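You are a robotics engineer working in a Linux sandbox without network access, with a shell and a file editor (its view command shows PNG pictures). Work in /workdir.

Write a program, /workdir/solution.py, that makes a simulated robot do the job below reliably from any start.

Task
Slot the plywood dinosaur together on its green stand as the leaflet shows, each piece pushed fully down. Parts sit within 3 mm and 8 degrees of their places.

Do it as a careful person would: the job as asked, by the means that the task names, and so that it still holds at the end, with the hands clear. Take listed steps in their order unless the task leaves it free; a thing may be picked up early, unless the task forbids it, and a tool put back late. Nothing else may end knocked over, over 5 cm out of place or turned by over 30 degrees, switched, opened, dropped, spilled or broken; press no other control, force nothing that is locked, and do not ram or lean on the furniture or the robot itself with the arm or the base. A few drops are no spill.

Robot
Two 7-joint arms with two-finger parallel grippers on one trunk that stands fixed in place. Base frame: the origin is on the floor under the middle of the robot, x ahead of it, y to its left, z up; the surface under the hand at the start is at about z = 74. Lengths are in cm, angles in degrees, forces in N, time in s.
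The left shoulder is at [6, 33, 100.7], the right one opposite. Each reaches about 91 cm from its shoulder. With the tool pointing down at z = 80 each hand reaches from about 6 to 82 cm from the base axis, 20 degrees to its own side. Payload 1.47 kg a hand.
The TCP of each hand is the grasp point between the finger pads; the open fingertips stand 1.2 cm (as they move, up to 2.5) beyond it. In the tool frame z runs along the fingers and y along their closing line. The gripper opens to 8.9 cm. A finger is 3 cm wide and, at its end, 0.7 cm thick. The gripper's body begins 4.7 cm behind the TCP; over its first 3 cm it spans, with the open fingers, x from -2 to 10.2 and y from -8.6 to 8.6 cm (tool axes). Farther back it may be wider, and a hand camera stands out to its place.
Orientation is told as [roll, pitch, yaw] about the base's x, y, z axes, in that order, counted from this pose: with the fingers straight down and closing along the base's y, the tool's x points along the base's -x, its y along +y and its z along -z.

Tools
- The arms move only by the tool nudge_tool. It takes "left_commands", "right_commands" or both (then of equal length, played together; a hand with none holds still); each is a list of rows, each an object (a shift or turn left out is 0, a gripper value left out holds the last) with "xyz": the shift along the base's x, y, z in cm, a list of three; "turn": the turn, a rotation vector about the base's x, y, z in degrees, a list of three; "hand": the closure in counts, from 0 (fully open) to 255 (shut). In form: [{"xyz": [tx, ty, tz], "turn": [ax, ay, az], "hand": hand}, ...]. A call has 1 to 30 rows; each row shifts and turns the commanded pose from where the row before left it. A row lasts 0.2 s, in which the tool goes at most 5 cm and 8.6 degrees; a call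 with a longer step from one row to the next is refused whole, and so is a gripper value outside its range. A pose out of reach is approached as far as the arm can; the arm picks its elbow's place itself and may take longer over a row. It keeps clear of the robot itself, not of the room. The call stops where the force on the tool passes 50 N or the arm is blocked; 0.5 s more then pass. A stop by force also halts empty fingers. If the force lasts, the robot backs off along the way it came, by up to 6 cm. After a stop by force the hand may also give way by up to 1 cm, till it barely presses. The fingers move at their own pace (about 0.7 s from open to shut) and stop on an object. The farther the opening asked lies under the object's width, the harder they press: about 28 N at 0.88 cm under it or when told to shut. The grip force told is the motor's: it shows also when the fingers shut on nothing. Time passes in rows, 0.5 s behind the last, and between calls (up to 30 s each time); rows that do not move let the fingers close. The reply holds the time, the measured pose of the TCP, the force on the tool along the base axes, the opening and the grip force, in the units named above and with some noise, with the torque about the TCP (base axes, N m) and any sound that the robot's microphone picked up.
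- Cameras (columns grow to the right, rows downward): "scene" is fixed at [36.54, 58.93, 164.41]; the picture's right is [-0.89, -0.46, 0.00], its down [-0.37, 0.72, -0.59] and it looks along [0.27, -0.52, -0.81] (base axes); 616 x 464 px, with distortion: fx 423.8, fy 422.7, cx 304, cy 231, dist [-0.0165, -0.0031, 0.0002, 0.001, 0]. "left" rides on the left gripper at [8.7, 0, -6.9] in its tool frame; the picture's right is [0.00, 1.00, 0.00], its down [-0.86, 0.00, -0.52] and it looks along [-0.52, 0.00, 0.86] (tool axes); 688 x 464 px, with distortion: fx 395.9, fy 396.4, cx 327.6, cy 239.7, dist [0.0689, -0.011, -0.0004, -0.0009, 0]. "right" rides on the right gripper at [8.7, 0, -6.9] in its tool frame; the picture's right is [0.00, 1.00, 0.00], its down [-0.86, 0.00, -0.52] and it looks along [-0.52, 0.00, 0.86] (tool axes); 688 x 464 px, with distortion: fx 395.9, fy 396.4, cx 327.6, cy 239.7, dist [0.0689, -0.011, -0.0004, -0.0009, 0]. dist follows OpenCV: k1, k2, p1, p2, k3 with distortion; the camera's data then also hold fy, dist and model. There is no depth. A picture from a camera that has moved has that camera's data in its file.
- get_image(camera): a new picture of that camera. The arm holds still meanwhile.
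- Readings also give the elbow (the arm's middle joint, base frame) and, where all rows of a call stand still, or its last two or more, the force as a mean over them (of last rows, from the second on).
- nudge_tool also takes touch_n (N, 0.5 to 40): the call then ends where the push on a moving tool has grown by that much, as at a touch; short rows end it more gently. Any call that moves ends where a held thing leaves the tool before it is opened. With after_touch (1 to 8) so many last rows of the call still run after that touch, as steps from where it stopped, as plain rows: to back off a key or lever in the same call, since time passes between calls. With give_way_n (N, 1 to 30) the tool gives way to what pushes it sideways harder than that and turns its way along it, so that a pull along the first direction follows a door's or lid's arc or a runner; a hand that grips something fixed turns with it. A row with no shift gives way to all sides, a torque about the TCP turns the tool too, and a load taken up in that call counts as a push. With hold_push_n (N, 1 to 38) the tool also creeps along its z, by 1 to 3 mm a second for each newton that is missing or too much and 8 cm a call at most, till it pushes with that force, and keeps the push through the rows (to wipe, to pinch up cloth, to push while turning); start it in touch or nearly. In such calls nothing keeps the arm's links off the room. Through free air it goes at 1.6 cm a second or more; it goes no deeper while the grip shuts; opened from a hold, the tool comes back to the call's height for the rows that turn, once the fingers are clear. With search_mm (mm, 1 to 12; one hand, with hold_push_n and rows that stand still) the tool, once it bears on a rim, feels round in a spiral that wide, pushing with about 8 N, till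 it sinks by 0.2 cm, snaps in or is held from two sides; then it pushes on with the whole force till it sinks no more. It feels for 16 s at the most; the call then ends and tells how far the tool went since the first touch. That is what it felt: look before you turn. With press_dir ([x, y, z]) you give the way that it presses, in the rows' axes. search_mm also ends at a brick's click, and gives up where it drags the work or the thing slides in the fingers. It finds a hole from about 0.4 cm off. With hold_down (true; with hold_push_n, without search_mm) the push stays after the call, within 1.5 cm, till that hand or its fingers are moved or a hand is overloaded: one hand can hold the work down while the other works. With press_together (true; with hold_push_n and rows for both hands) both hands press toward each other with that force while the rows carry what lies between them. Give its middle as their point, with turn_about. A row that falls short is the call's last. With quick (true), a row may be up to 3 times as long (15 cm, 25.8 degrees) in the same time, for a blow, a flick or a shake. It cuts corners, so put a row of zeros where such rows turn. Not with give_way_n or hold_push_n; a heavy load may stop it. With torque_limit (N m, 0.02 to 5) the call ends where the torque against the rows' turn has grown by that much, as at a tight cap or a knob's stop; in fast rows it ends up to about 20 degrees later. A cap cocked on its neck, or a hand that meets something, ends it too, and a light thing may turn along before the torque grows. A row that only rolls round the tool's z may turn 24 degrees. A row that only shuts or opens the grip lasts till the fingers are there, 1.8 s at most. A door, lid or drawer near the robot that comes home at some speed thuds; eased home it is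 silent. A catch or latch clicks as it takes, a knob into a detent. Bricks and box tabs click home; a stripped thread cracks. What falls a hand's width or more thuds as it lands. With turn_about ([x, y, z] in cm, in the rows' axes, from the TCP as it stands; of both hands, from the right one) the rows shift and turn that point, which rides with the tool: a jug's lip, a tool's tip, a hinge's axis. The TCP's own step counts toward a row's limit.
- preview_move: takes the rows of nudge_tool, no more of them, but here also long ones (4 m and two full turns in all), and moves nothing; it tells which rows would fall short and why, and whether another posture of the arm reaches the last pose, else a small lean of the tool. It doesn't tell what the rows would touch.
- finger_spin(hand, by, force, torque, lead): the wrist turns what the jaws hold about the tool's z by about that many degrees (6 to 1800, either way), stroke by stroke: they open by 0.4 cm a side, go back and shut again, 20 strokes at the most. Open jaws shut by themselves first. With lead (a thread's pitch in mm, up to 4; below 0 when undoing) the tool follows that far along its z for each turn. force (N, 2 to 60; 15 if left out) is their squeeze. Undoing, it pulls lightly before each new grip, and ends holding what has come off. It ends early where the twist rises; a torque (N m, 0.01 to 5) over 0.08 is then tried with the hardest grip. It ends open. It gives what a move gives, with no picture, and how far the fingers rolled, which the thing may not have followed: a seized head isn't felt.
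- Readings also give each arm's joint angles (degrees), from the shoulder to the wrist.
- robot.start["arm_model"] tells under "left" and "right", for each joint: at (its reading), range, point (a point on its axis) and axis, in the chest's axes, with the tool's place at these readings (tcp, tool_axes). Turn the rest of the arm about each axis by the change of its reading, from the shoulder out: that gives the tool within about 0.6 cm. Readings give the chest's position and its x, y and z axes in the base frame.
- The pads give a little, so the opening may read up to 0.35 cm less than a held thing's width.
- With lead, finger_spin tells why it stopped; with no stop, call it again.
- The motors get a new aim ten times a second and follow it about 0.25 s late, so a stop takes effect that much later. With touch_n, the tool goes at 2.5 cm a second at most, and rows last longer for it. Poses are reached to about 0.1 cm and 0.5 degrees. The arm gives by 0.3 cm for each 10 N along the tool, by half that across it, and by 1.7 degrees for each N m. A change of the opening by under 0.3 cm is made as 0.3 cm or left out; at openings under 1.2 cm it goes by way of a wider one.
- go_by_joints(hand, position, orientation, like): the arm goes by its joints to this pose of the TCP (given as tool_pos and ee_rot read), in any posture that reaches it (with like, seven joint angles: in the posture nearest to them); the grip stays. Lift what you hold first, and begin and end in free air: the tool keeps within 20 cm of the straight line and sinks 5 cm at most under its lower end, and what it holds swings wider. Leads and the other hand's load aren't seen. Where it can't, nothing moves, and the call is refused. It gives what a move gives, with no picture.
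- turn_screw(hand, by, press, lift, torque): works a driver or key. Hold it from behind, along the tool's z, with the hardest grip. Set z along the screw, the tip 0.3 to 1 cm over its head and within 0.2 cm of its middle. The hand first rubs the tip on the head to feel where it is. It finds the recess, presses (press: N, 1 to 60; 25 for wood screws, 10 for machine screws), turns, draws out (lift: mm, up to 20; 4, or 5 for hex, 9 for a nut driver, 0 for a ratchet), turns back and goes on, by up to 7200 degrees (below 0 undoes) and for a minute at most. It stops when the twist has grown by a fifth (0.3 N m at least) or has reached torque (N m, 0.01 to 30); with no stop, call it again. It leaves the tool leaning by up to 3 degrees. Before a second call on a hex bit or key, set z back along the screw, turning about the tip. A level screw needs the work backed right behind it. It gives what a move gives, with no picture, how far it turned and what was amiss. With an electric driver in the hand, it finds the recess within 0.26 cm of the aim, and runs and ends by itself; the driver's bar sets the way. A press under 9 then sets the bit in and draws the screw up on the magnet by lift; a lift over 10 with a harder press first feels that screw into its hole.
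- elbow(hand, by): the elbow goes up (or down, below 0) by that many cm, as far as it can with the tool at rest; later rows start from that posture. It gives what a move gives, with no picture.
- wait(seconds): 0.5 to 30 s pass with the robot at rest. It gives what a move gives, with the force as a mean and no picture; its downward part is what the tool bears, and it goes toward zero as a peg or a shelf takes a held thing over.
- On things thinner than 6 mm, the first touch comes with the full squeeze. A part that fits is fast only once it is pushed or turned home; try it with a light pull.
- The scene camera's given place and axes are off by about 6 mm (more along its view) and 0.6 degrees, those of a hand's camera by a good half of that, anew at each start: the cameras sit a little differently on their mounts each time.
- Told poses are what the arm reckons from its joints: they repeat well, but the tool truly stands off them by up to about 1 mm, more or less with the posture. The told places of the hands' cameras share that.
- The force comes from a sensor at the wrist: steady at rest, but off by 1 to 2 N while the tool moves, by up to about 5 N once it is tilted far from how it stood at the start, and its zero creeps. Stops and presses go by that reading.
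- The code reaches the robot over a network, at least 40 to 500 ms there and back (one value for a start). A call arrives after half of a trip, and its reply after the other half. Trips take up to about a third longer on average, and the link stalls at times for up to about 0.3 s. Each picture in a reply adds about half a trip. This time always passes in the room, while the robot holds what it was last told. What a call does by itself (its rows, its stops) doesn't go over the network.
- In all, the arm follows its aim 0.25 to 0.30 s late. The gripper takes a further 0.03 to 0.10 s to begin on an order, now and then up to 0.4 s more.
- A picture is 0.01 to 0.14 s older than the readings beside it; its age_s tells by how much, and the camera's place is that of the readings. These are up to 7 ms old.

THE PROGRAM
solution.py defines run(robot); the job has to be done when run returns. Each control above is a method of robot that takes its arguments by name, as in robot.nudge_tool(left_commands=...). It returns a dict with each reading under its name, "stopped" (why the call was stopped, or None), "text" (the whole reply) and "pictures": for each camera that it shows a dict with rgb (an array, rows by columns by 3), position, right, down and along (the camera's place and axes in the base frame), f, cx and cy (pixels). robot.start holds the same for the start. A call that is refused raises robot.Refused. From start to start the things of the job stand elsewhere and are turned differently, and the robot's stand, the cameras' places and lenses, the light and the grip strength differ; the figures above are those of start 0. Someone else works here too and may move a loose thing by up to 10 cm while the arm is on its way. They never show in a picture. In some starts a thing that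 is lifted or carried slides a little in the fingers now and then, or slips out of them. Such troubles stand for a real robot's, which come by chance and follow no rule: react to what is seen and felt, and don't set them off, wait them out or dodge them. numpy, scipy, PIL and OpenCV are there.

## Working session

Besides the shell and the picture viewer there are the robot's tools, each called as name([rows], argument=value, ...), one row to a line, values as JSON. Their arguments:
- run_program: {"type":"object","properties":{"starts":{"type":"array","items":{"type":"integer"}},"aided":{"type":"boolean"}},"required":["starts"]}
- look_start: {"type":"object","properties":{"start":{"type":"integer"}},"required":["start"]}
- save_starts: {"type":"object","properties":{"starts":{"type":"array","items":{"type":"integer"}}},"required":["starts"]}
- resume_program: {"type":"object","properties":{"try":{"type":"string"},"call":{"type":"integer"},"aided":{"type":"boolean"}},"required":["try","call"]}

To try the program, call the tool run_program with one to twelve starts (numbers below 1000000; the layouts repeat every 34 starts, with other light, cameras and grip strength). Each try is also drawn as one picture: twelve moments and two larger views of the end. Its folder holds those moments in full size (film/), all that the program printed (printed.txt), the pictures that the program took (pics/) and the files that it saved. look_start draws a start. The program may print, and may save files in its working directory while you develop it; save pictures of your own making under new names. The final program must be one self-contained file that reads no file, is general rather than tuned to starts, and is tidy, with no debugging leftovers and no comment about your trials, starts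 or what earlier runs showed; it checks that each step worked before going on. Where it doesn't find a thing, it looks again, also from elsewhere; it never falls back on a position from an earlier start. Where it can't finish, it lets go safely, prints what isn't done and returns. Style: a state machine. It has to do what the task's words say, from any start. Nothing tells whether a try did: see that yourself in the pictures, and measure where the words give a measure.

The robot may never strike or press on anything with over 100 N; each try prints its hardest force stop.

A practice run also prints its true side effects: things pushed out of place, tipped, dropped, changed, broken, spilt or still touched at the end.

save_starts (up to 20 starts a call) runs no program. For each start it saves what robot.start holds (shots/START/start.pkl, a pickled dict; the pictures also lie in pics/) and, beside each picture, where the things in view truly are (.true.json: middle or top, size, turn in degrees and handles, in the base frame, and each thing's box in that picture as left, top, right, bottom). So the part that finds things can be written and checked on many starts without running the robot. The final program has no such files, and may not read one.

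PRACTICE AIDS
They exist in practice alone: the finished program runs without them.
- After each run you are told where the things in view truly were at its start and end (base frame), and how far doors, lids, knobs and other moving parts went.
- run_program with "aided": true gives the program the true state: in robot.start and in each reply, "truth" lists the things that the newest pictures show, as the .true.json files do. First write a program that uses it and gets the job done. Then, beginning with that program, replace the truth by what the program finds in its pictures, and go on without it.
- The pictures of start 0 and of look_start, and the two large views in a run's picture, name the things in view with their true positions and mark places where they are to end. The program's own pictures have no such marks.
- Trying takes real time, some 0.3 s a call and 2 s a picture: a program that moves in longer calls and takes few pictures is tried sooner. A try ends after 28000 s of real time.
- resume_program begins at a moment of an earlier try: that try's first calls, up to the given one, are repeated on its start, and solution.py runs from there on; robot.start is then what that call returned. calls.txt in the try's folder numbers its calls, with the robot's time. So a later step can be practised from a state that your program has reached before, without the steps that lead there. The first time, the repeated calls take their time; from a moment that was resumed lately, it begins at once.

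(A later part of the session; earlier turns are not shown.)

```bash
cd /workdir; cat src/70_job.py
```

```text
# ---------------------------------------------------------------- the job

SURVEY_POINTS = ((60, -20), (45, -5), (42, 25), (60, 20), (80, 20), (60, 52))
MOST_SETBACKS, MOST_GRIPS = 8, 20
# A piece that stops between ENGAGED and BEVELS short of home bears on the bevel of a slot.
ENGAGED, BEVELS, SIDESTEP = 0.7, 2.15, 0.14


class Job:
    """The state machine. Each state does one step, checks it, and returns the next state."""

    def __init__(self, robot):
        self.robot = robot
        self.arms = left, right = Arm(robot, "left"), Arm(robot, "right")
        left.other, right.other = right, left
        self.scene = Scene()
        self.plan = None
        self.views, self.tried = [], []
        self.fewest_unmounted = len(self.scene.pieces)
        self.setbacks = self.grips = self.jams = 0

    def run(self):
        state = self.get_ready
        while state:
            try:
                state = state()
            except (Trouble, self.robot.Refused) as trouble:
                state = self.recover(trouble)

    def recover(self, trouble):
        print(f"Setback: {trouble}.")
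        self.setbacks += 1
        self.views = []
        for piece in self.scene.pieces:
            if piece.holder in self.arms and not piece.holder.holding:
                piece.lose()
        if self.setbacks <= MOST_SETBACKS:
            return self.withdraw
        return self.set_down if self.setbacks <= MOST_SETBACKS + 2 else self.report

    # States that find things

    def get_ready(self):
        for arm in self.arms:
            arm.rise(max(0.5, self.resting(arm)[2, 3] - arm.T[2, 3]))
            self.rest(arm)
        return self.survey

    def withdraw(self):
        for arm in self.arms:
            if not arm.holding and gap(arm.T, self.resting(arm))[0] > 2:
                arm.set_opening(min(max(arm.opening + 0.4, RELEASE_OPENING), FULL_OPENING))
                arm.advance(-STANDOFF, step=1.5)
        return self.examine if self.load() else self.survey

    def survey(self):
        scene, self.views = self.scene, []
        for x, y in SURVEY_POINTS:
            self.views += self.look_at(np.array([x, y, TABLE_Z]), 50, [(180, 25), (None, 60)])
        for base in scene.bases:
            if not base.found or scene.agreement(self.views, base) < 0.6:
                scene.find_base(self.views, base)
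            if not base.found:
                raise Trouble(f"the {base.name} was not found")
        return self.take_stock

    def take_stock(self):
        """Looks closely at each base: for the cameras' mounts, the bases' places and the pieces on them."""
        scene = self.scene
        views = {base: self.look_around(apply(base.link.T, (0, 0, 4)))
                 for base in sorted(scene.bases, key=lambda base: -base.place[1])}
        wide, close = self.views, sum(views.values(), [])
        shots = scene.shots(wide, scene.bases) + [shot for base in views for shot in scene.shots(views[base], [base])]
        self.views = wide + close
        cameras = [arm.mount_error for arm in self.arms] + [view.chain[0] for view in self.views]
        fit(shots, cameras + [base.link for base in scene.bases], (8, 5, 3))
        for base in scene.bases:
            base.put(*scene.try_around(views[base], base, base.place)[1], doubt=0.5)
        fit(shots, cameras + [base.link for base in scene.bases], (5, 3))
        scene.orient_stand(self.views)
        scene.find_leaflet(wide)
        for piece in sorted(scene.pieces, key=lambda piece: -piece.shape.radius):
            if not piece.link:
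                scene.find_stored(close, piece)
        resting = scene.bodies(without=[self.load()])
        fit(scene.shots(self.views, resting), cameras + [body.link for body in resting], (3, 2))
        for arm in self.arms:
            arm.mount_error.reset(arm.mount_error.T, (0.08,) * 6)
        if not scene.backdrop:
            scene.note_backdrop(self.views)
        if not self.load():
            scene.forget_missing(self.views, scene.pieces)
        return self.choose

    def search(self):
        scene = self.scene
        piece = next(piece for piece in scene.pieces if not piece.holder)
        _, T = Search(scene, self.views, piece).on_table(piece.last_seen)
        point = apply(T, piece.shape.middle)
        views = sorted(self.views + self.look_around(point), key=lambda view: view.distance(point))
        closer = Search(scene, views[:8], piece)
        score, T = best_of([closer.fitted(T, LOOSE), closer.on_table(point)])
        if score < FOUND:
            raise Trouble(f"the {piece.name} was not found")
        scene.note_found(piece, T)
        return self.choose

    def examine(self):
        """Lifts the held piece clear of what is below, and finds how it hangs in the fingers."""
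        piece = self.load()
        arm = piece.holder
        for _ in range(3):
            planner, grip = self.planner_for(arm)
            self.follow(arm, planner.route(arm, arm.T, arm.T, grip) or [arm.T], step=2)
            views = [arm.look()]
            if arm.holds_faces() or self.scene.agreement(views, piece) < AGREES:
                self.post_watcher(arm.other, piece.middle, piece.T[:3, 2])
                views = self.look_with_both(arm)
            if self.scene.find_in_hand(views, piece) < 1.5:
                break
        return self.choose if self.views else self.survey

    # States that decide

    def choose(self):
        scene = self.scene
        if self.grips > MOST_GRIPS:
            return self.set_down
        if self.load():
            return self.choose_seat
        if any(not piece.holder for piece in scene.pieces):
            return self.search
        if scene.loose():
            return self.gather
        if not scene.unmounted():
            return self.inspect
        piece, *later = scene.unmounted()
        for other in later * (piece is scene.backbone):
            planner = Planner(scene, self.arms, other)
            self.plan = planner.is_under_backbone(other.T, margin=0.8) and planner.relay(planner.top_holds(), other.T)
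            if self.plan:
                return self.pick
        planner = Planner(scene, self.arms, piece)
        self.plan = planner.easiest(planner.top_holds(), piece.T)
        if not self.plan:
            raise Trouble(f"no hand can fetch the {piece.name}")
        return self.pick

    def choose_seat(self):
        """A held piece goes onto the dinosaur, or else into a groove or the other hand for a new grip."""
        piece = self.load()
        planner, grip = self.planner_for(piece.holder)
        holds = [(piece.holder, grip)]
        is_due = piece is self.scene.unmounted()[0] and self.jams < 3
        self.plan = planner.easiest(holds) if is_due else planner.relay(holds)
        return self.carry if self.plan else self.hand_over

    # States that take hold of a piece

    def pick(self):
        _, piece, arm, grip, _, _ = self.plan
        self.rest(arm.other)
        self.travel(arm, piece.T @ grip.T)
        arm.set_opening(grip.opening)
        views = [arm.look()]
        if self.scene.refit(views, piece.holder) < AGREES:
            raise Trouble(f"the {piece.name} is no longer where it was")
        target = upright(piece.T) @ grip.T
        self.come_down(arm, pose(self.scene.lean(views, piece)) @ target)
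        arm.settle(target, (0, 0, 0))
        self.take(arm, piece, upright(piece.T), grip)
        if not arm.rise(2, touch_n=10):
            raise Trouble(f"the {piece.name} sticks in its groove")
        return self.carry

    def gather(self):
        """Takes up a piece that lies loose."""
        piece = self.scene.loose()[0]
        found = self.reach_for(piece, Planner(self.scene, self.arms, piece).rescues(self.tried))
        if not found:
            return self.drag
        arm, grip, way_out = found
        lengthening = tip_length(grip.width) - tip_length(grip.opening)
        target = piece.T @ grip.T @ shift(z=lengthening)
        arm.settle(target @ shift(z=-STANDOFF), (0, 0, STANDOFF))
        arm.move(target @ shift(z=0.6 * (grip.width > PLY)), step=0.25, touch_n=3)
        if (inverse(arm.T) @ target)[2, 3] > 0.4:
            raise Trouble(f"the fingers met something beside the {piece.name}")
        if lengthening > 0.3:
            arm.advance(0.15 - lengthening)
        self.take(arm, piece, piece.T, grip)
        if not arm.move(pose(way_out) @ arm.T, touch_n=8):
            arm.move(target, touch_n=3)
            arm.let_go(grip.opening)
            raise Trouble(f"the {piece.name} is caught")
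        return self.examine

    def drag(self):
        """Slides a loose piece that no hand can take up to where one can."""
        piece = self.scene.loose()[0]
        found = self.reach_for(piece, Planner(self.scene, self.arms, piece).drags(self.tried))
        if not found:
            raise Trouble(f"no hand can get at the {piece.name}")
        arm, press, by = found
        self.grips += 1
        outward = piece.T[:3, 2] * np.sign(press.T[2, 3])
        arm.move(piece.T @ press.T, pose(-1.5 * outward) @ piece.T @ press.T, step=0.25, touch_n=3)
        arm.rise(-0.2)
        arm.move(pose(by) @ arm.T, step=0.5, touch_n=10)
        arm.move(pose(outward) @ arm.T, pose(outward) @ arm.T @ shift(z=-STANDOFF), step=1)
        piece.attach(piece.holder, pose(by) @ piece.T, AT_REST)
        piece.lose()
        return self.survey

    def hand_over(self):
        scene, piece = self.scene, self.load()
        giver, taker = piece.holder, piece.holder.other
        planner, held = self.planner_for(giver)
        grip = planner.second_grip(giver, taker)
        if not grip:
            raise Trouble(f"the {piece.name} offers no grip to the other hand")
        taker.set_opening(FULL_OPENING)
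        for T in planner.meetings(giver, taker, grip)[:24:3]:
            self.rest(taker)
            if self.swing(giver, T @ held.T) and self.swing(taker, T @ grip.T @ shift(z=-12)):
                if taker.can_follow([T @ grip.T]):
                    break
        else:
            raise Trouble("the hands cannot meet")
        for standoff in (STANDOFF, 0):
            piece.attach(giver, piece.link.T, LOOSE)
            if scene.refit_piece(self.look_with_both(taker), piece) < AGREES:
                raise Trouble(f"the {piece.name} is not seen in the hand")
            taker.set_opening(grip.opening + 0.6)
            target = piece.T @ grip.T @ shift(z=-standoff)
            if not taker.move(target @ shift(z=1 - STANDOFF), target, touch_n=5):
                raise Trouble(f"the {taker.side} hand ran into the {piece.name}")
            taker.settle(target, (0, 0, 0))
        self.take(taker, piece, piece.T, grip)
        giver.let_go(min(giver.opening + 1, FULL_OPENING))
        giver.advance(-2 * STANDOFF, step=1.5)
        self.rest(giver)
        return self.choose

    # States that put a piece in its seat

    def carry(self):
        _, _, arm, _, holder, _ = self.plan
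        self.rest(arm.other)
        self.travel(arm, shift(z=self.stroke() + HOVER) @ self.aim())
        if self.scene.refit([arm.look()], holder) < AGREES:
            raise Trouble(f"the {holder.name} is no longer where it was")
        return self.align

    def align(self):
        _, piece, arm, _, holder, _ = self.plan
        self.come_down(arm, shift(z=self.stroke() + HOVER) @ self.aim())
        self.post_watcher(arm.other, apply(piece.T, (0, 1, 0)), piece.T[:3, 2])
        views = self.look_with_both(arm)
        self.scene.refit(views, holder)
        self.scene.find_in_hand(views, piece)
        if self.scene.refit(views, holder, held=piece) < AGREES:
            raise Trouble(f"the {holder.name} is no longer where it was")
        if self.scene.agreement(views, piece) < AGREES:
            raise Trouble(f"the {piece.name} is not seen in the hand")
        return self.insert

    def insert(self):
        """Pushes the piece home. Where it bears on the bevel of a slot, it is tried a little to each side."""
        _, piece, arm, _, _, _ = self.plan
        target = self.aim()
        entry = shift(z=self.stroke() + 0.5) @ target
        arm.move(entry, step=1)
        arm.settle(entry, apply(piece.link.T, (0, 1, 0)))
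        short = arm.push_down(target[2, 3] + HOME, 5)
        for side in ((0, 0, 0), (1, 0, 0), (-1, 0, 0), (0, 0, 1), (0, 0, -1)):
            if ENGAGED * any(side) < short < BEVELS:
                aside = piece.T[:3, :3] @ side * SIDESTEP * (1 + self.jams % 3)
                arm.move(shift(*aside[:2], short + HOME + 0.2) @ target)
                short = arm.push_down(target[2, 3] + HOME, 11)
        return self.release if -1 < short <= 0 else self.check_depth

    def check_depth(self):
        """The hand has stopped off its aim, but the piece may have slid in the fingers. One that is seen deep in its
        slot is let go, as a pull could lift the backbone with it. Any other is drawn back for a new try."""
        _, piece, arm, _, holder, seat = self.plan
        way_back = self.stroke() + HOVER + (self.aim() - arm.T)[2, 3]
        views = self.look_with_both(arm)
        self.scene.refit(views, holder)
        self.scene.find_in_hand(views, piece)
        if piece.offset(holder.link.T @ seat) < HOME + ENGAGED and self.scene.agreement(views, piece) > AGREES:
            return self.release
        self.jams += 1
        arm.rise(way_back, step=1)
        if self.jams % 3 == 0:
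            raise Trouble(f"the {piece.name} did not go in")
        return self.align

    def release(self):
        _, piece, arm, _, holder, seat = self.plan
        scene = self.scene
        arm.let_go(RELEASE_OPENING)
        piece.attach(holder, seat, IN_PLACE if holder is scene.stand else IN_GROOVE)
        arm.rise(piece.bite + 3, step=1)
        views = self.look_with_both(arm)
        scene.refit(views, holder)
        if scene.forget_missing(views, [piece]):
            raise Trouble(f"the {piece.name} is not seen in its seat")
        if len(scene.unmounted()) < self.fewest_unmounted:
            self.fewest_unmounted -= 1
            self.setbacks, self.grips, self.tried = 0, 0, []
        return self.choose

    # States that end the job

    def inspect(self):
        scene = self.scene
        views = self.look_around(apply(scene.stand.T, (0, 0, 10)))
        if scene.refit(views, scene.stand) < AGREES:
            raise Trouble("the stand is no longer where it was")
        if scene.forget_missing(views, scene.pieces):
            raise Trouble("not every piece is seen in its place")
        return self.set_down

    def set_down(self):
        """Lays what a hand still holds on the clearest spot between the bases, and takes both hands away."""
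        piece = self.load()
        if piece:
            arm = piece.holder
            planner, grip = self.planner_for(arm)
            self.rest(arm.other)
            targets = (pose(spot, self.resting(arm)[:3, :3]) for spot in planner.clear_spots())
            if self.setbacks <= MOST_SETBACKS + 1:
                self.travel(arm, next((T for T in targets if arm.reaches(T) and planner.route(arm, T, T, grip)), arm.T))
            arm.rise(TABLE_Z - arm.T[2, 3], touch_n=3)
            arm.let_go(min(arm.opening + 1.5, FULL_OPENING))
            piece.lose()
        for arm in self.arms:
            self.rest(arm)
        return self.report

    def report(self):
        undone = ", ".join(piece.name for piece in self.scene.unmounted())
        print(f"Not mounted: {undone}." if undone else "All pieces are mounted.")

    # Helpers

    def load(self):
        return next((piece for piece in self.scene.pieces if piece.holder in self.arms), None)

    def planner_for(self, arm):
        """A planner for the arm's ways, and the grip that it has on its load, if any."""
        load = self.load() if arm.holding else None
        return Planner(self.scene, self.arms, load), load and Grip(0, inverse(load.link.T))

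    def aim(self):
        """The tool's pose at which the held piece is in its seat."""
        _, piece, _, _, holder, seat = self.plan
        return holder.link.T @ seat @ inverse(piece.link.T)

    def stroke(self):
        return self.scene.stroke(self.plan.piece, self.plan.holder)

    def reach_for(self, piece, options):
        """Brings a hand before a loose piece, by the first option that the joints allow. Returns that option, if any."""
        for arm in self.arms:
            self.rest(arm)
        for arm, grip, way in itertools.islice(options, 30):
            if arm.has_posture_for(piece.T @ grip.T):
                self.tried.append(piece.T @ grip.T)
                self.travel(arm, piece.T @ grip.T @ shift(z=-STANDOFF))
                arm.set_opening(grip.opening)
                self.come_down(arm, piece.T @ grip.T @ shift(z=-STANDOFF))
                self.scene.refit_piece([arm.look()], piece)
                return arm, grip, way
        return None

    def take(self, arm, piece, T, grip):
        """Shuts the fingers on the piece, which is at the pose T."""
        self.grips += 1
        held = inverse(arm.T) @ T
        if not arm.grasp(grip.width):
            arm.set_opening(grip.opening)
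            raise Trouble(f"the fingers missed the {piece.name}")
        piece.attach(arm, clamped(held) if grip.width == PLY else held, IN_HAND)
        self.jams = 0

    # Moving about

    @staticmethod
    def resting(arm):
        return shift(arm.shoulder[0] + 48, arm.shoulder[1] + 22 * arm.sign, TABLE_Z + 36) @ turn("z", 180) @ DOWN

    @staticmethod
    def follow(arm, poses, **options):
        if max(gap(arm.T, poses[-1])) > 0.6 and not arm.move(*poses, **options):
            raise Trouble(f"the {arm.side} hand was stopped on its way")

    @staticmethod
    def come_down(arm, target):
        arm.move(shift(z=arm.T[2, 3] - target[2, 3]) @ target)
        if not arm.move(target, touch_n=6):
            raise Trouble(f"the {arm.side} hand met something on its way down")

    def travel(self, arm, target):
        """Goes over everything to a pose straight above the target: by a straight way where the joints allow it."""
        planner, grip = self.planner_for(arm)
        route = planner.route(arm, arm.T, target, grip)
        above = route or planner.route(arm, target, target, grip)
        if not above:
            raise Trouble(f"the {arm.side} hand does not reach its aim")
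        if route and arm.joints[5] > 25:
            self.follow(arm, route[:1], step=2)
            if arm.can_follow(route):
                self.follow(arm, route)
        if (max(gap(arm.T, above[-1])) > 1.5 or arm.is_wound_up()) and not self.swing(arm, above[-1]):
            self.follow(arm, planner.route(arm, arm.T, target, grip) or [arm.T])
            if math.dist(arm.T[:2, 3], target[:2, 3]) > 1.5 or gap(arm.T, target)[1] > 3:
                raise Trouble(f"the {arm.side} hand did not get to its aim")

    def swing(self, arm, target):
        """Goes to a target in free air by the joints, high over everything; False where it can't."""
        planner, grip = self.planner_for(arm)
        start, end = planner.aloft(arm, arm.T, grip), planner.aloft(arm, target, grip)
        self.follow(arm, planner.route(arm, arm.T, start, grip) or [start])
        straight = planner.aloft(arm, pointing_down(start), grip)
        if not (arm.move_by_joints(end) or gap(start, straight)[1] > 30 and arm.move_by_joints(straight)
                and arm.move_by_joints(end)):
            return False
        self.follow(arm, planner.route(arm, end, target, grip) or [target])
        return True

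    def rest(self, arm):
        if math.dist(arm.T[:2, 3], self.resting(arm)[:2, 3]) > 2 and not self.swing(arm, self.resting(arm)):
            self.travel(arm, self.resting(arm))

    # Looking

    def look_at(self, point, distance, sights):
        """A free hand's view of the point from the first sight that it reaches, in a list that is else empty.
        A sight is a heading (None: from the shoulder) and a tilt; each setback brings other headings."""
        arm = min(self.arms, key=lambda arm: (arm.holding, math.dist(arm.shoulder, point)))
        self.rest(arm.other)
        for heading, tilt in sights:
            heading = bearing(point - arm.shoulder) + 180 if heading is None else heading
            target = arm.sighting(point, distance, heading + (0, 15, -15)[self.setbacks % 3], tilt)
            if arm.reaches(target, spare=1) and self.swing(arm, target):
                arm.set_opening(FULL_OPENING)
                return [arm.look()]
        return []

    def look_around(self, point):
        arm = min(self.arms, key=lambda arm: (arm.holding, math.dist(arm.shoulder, point)))
        ahead = bearing(point - arm.shoulder) + 180
        sides = ([(90, 0), (ahead + 45, 60)], [(ahead, 30)], [(ahead, 0), (ahead, 60)], [(270, 0), (ahead - 45, 60)])
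        return [view for sights in sides for view in self.look_at(point, 36, sights)]

    def post_watcher(self, watcher, point, normal):
        """Brings the free hand's camera to where it sees the face of the held piece."""
        ahead = bearing(point - watcher.shoulder)
        options = []
        for swing, tilt, distance in itertools.product(range(-40, 41, 10), (65, 75), (30, 36, 42, 50, 60)):
            target = watcher.sighting(point, distance, ahead + swing + 180, tilt)
            askew = abs(wrap(2 * (ahead + swing - bearing(normal)))) / 2
            if watcher.reaches(target, spare=5) and watcher.room(target) > 18:
                options.append(((askew / 30) ** 2 + (swing / 40) ** 2 + distance / 10 - tilt / 20, target))
        watcher.set_opening(FULL_OPENING)
        for _, target in by_cost(options)[self.setbacks % 3 + self.jams % 3:16:2]:
            if gap(watcher.T, target)[0] < 3 or self.swing(watcher, target):
                break

    @staticmethod
    def look_with_both(arm):
        views = [arm.look(), arm.other.look()]
        views[0].blinds = views[1].blinds = views[0].blinds + views[1].blinds
        return views


def run(robot):
    Job(robot).run()
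```

```bash
cd /workdir; cat dev/t_head.py; cat dev/t_474.py; cat dev/t_resurvey.py; sed -n 135,160p runs/046_start517/calls.txt; python3 - <<'E'
import cv2,numpy as np,glob
d='runs/046_start517/pics/'
names=['161_left','170_left','175_left','176_right','192_left','193_right','198_left','200_right','213_left','214_right','219_left','220_right']
ims=[]
for n in names:
    im=cv2.imread(d+n+'.png'); cv2.putText(im,n,(10,30),0,1,(0,255,255),2); ims.append(im)
rows=[np.hstack(ims[i:i+2]) for i in range(0,len(ims),2)]
cv2.imwrite('/tmp/a517_1.png',np.vstack(rows[:3]))
cv2.imwrite('/tmp/a517_2.png',np.vstack(rows[3:]))
names=['236_left','237_right','242_left','244_left','245_right','249_right']
ims=[]
for n in names:
    im=cv2.imread(d+n+'.png'); cv2.putText(im,n,(10,30),0,1,(0,255,255),2); ims.append(im)
rows=[np.hstack(ims[i:i+2]) for i in range(0,len(ims),2)]
cv2.imwrite('/tmp/a517_3.png',np.vstack(rows))
E
```

```text
import glob,json,sys,pickle
exec(''.join(open(f).read() for f in sorted(glob.glob('/workdir/'+__import__('os').environ.get('SRC','src')+'/*.py'))))
def pic(f):
    p=json.load(open(f[:-4]+'.json')); p['rgb']=cv2.imread(f)[:,:,::-1]; return p
import types
st=pickle.load(open('/workdir/shots/0/start.pkl','rb'))
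MOUNT=Arm(types.SimpleNamespace(start=st),'left').mount
def views_of(d,a=0,b=6):
    fs=sorted(glob.glob(d+'/pics/*.png'),key=lambda p:int(p.split('/')[-1].split('_')[0]))[3:][a:b]
    white={s:colour_cast(pic(f'{d}/pics/000_{s}.png')['rgb']) for s in('left','right')}
    V=[]
    for f in fs:
        p=pic(f); T=camera_pose(p)
        v=View(p,(Link(T,(.06,)*6),Link(np.eye(4))),white[f.split('_')[-1][:-4]],finger_bodies(T@inverse(MOUNT),8.9)); v.name=f.split('/')[-1]; V.append(v)
    return V
if __name__=='__main__':
    V=views_of('runs/037_start458'); S=Scene(); S.stand.put(57.2,30.8,-85,1)
    patch=grid(np.arange(8.5,15,.1),np.arange(-1.5,1.5,.1),2.6)
    for v in V:
        o=[]
        for end in(180,0):
            pts=apply(S.stand.T@turn('z',end),patch).reshape(-1,3); px=v.project(pts); seen=v.shows(px)&v.unhidden(pts,[],.3)
            o.append((round(seen.mean(),2),round(1-float(v.match('stand',px[None,seen]).mean()),2) if seen.any() else None))
        print(v.name,'head',*o[0],'tail',*o[1])
    ims=[cv2.resize(np.uint8(np.clip(v.rgb[:,:,::-1],0,255)),(459,309)) for v in V]
    cv2.imwrite('view/s458.png',np.vstack([np.hstack(ims[:3]),np.hstack(ims[3:])]))
import sys; sys.path.insert(0,'/workdir/dev')
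from t_head import *
np.set_printoptions(precision=2,suppress=True)
six=lambda T:np.r_[T[:3,3],np.degrees(rot_vector(T[:3,:3]))]
d='runs/041_start474'
fs=sorted(glob.glob(d+'/pics/*.png'),key=lambda p:int(p.split('/')[-1].split('_')[0]))[3:]; N=[int(f.split('/')[-1].split('_')[0]) for f in fs]
me={'left':Link(pose([-0.42,0.33,0.14],rot_matrix(np.radians([-0.26,0.38,0.19])))),'right':Link(pose([0.07,0.01,0.1],rot_matrix(np.radians([-0.4,0.07,-0.2]))))}
def get(n):
    v=views_of(d,N.index(n),N.index(n)+1)[0]; v.chain=(v.chain[0],me[v.name.split('_')[1][:-4]]); v.tool=v.chain[0].T@inverse(MOUNT); return v
S=Scene()
for b,pl in zip(S.bases,((70.86,19.68,-104.18),(47.75,17.01,-99.68),(70.35,52.3,-111),(73,-13.5,-76))): b.put(*pl,.5); b.found=True
for p in S.pieces[:6]: p.attach(S.stand,p.goal,IN_PLACE)
G=S.pieces[6]
if __name__=='__main__':
  ims=[]
  for a in(286,306,377,386,397):
    L,R=get(a),get(a+1); L.blinds=R.blinds=finger_bodies(L.tool,.5)+R.blinds; G.holder=None
    ag=S.refit([L,R],S.stand); home=S.as_mounted(G).T
    print(a,'agree',round(ag,2),np.array(S.stand.place),'tool in goal frame',apply(inverse(home),L.tool[:3,3]),'tool y',inverse(home)[:3,:3]@L.tool[:3,1])
    row=[]
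    for v in(L,R):
        c=v.project(apply(home,(0,9.5,0))).astype(int); im=cv2.imread(f'{d}/pics/{v.name}'); im=cv2.getRectSubPix(im,(104,200),tuple(map(float,c)))
        row.append(cv2.resize(np.uint8(255*(im/255)**.7),None,fx=3,fy=3,interpolation=cv2.INTER_CUBIC))
    ims.append(np.vstack(row))
  cv2.imwrite('view/g474.png',np.hstack(ims))
import sys; sys.path.insert(0,'/workdir/dev')
from t_head import *
np.set_printoptions(precision=2,suppress=True,linewidth=200)
d='runs/041_start474'
fs=sorted(glob.glob(d+'/pics/*.png'),key=lambda p:int(p.split('/')[-1].split('_')[0]))[3:]; N=[int(f.split('/')[-1].split('_')[0]) for f in fs]
me={s:Link(np.eye(4),(.25,)*6) for s in('left','right')}
def get(*ns):
    V=[views_of(d,N.index(n),N.index(n)+1)[0] for n in ns]
    for v in V: v.chain=(v.chain[0],me[v.name.split('_')[1][:-4]])
    return V
def between(a,b): return [n for n in N if a<=n<=b]
J=Job.__new__(Job); J.scene=S=Scene(); J.arms=[types.SimpleNamespace(mount_error=me[s]) for s in me]
def show(tag): print(f'{tag:14s}',*[np.array(b.place) for b in S.bases],flush=True)
_pin=Scene.pin_down
def pin(s,v,b): p=np.array(b.place); _pin(s,v,b); print('   pin',b.name,len(v),p,'->',np.array(b.place),round(s.agreement(v,*s.group(b)),2))
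Scene.pin_down=pin
def survey(wide,close):
    W=iter([[v] for v in get(*wide)]+[[]]*6); J.look_at=lambda *a:next(W)
    J.survey(); show('survey'); C=get(*close)
    def aimed(v,p): return np.linalg.norm(v.project(p)-v.centre)<45 and abs(v.distance(p)-36)<5
    J.look_around=lambda p:[v for v in C if aimed(v,p)]
    J.take_stock(); show('stock')
survey(between(7,20),between(23,61))
for p in S.pieces[:6]: p.attach(S.stand,p.goal,IN_PLACE)
S.pieces[6].lose(); J.load=lambda:S.pieces[6]
survey(between(322,333),between(336,367))
survey(between(403,414),between(417,453))
135 238.4 s nudge_tool
136 238.6 s get_image
137 239.8 s nudge_tool
138 244.7 s nudge_tool
139 245.8 s nudge_tool
140 247.3 s nudge_tool
141 248.4 s nudge_tool
142 248.6 s preview_move
143 251.9 s nudge_tool
144 252.1 s get_image
145 254.1 s nudge_tool
146 256.6 s nudge_tool
147 259.4 s go_by_joints
148 259.6 s get_image
149 259.9 s get_image
150 262.1 s nudge_tool
151 263.0 s nudge_tool
152 265.9 s nudge_tool
153 267.2 s nudge_tool
154 268.2 s nudge_tool
155 270.0 s nudge_tool
156 270.9 s nudge_tool
157 272.7 s nudge_tool
158 273.7 s nudge_tool
159 275.6 s nudge_tool
160 276.5 s nudge_tool
```

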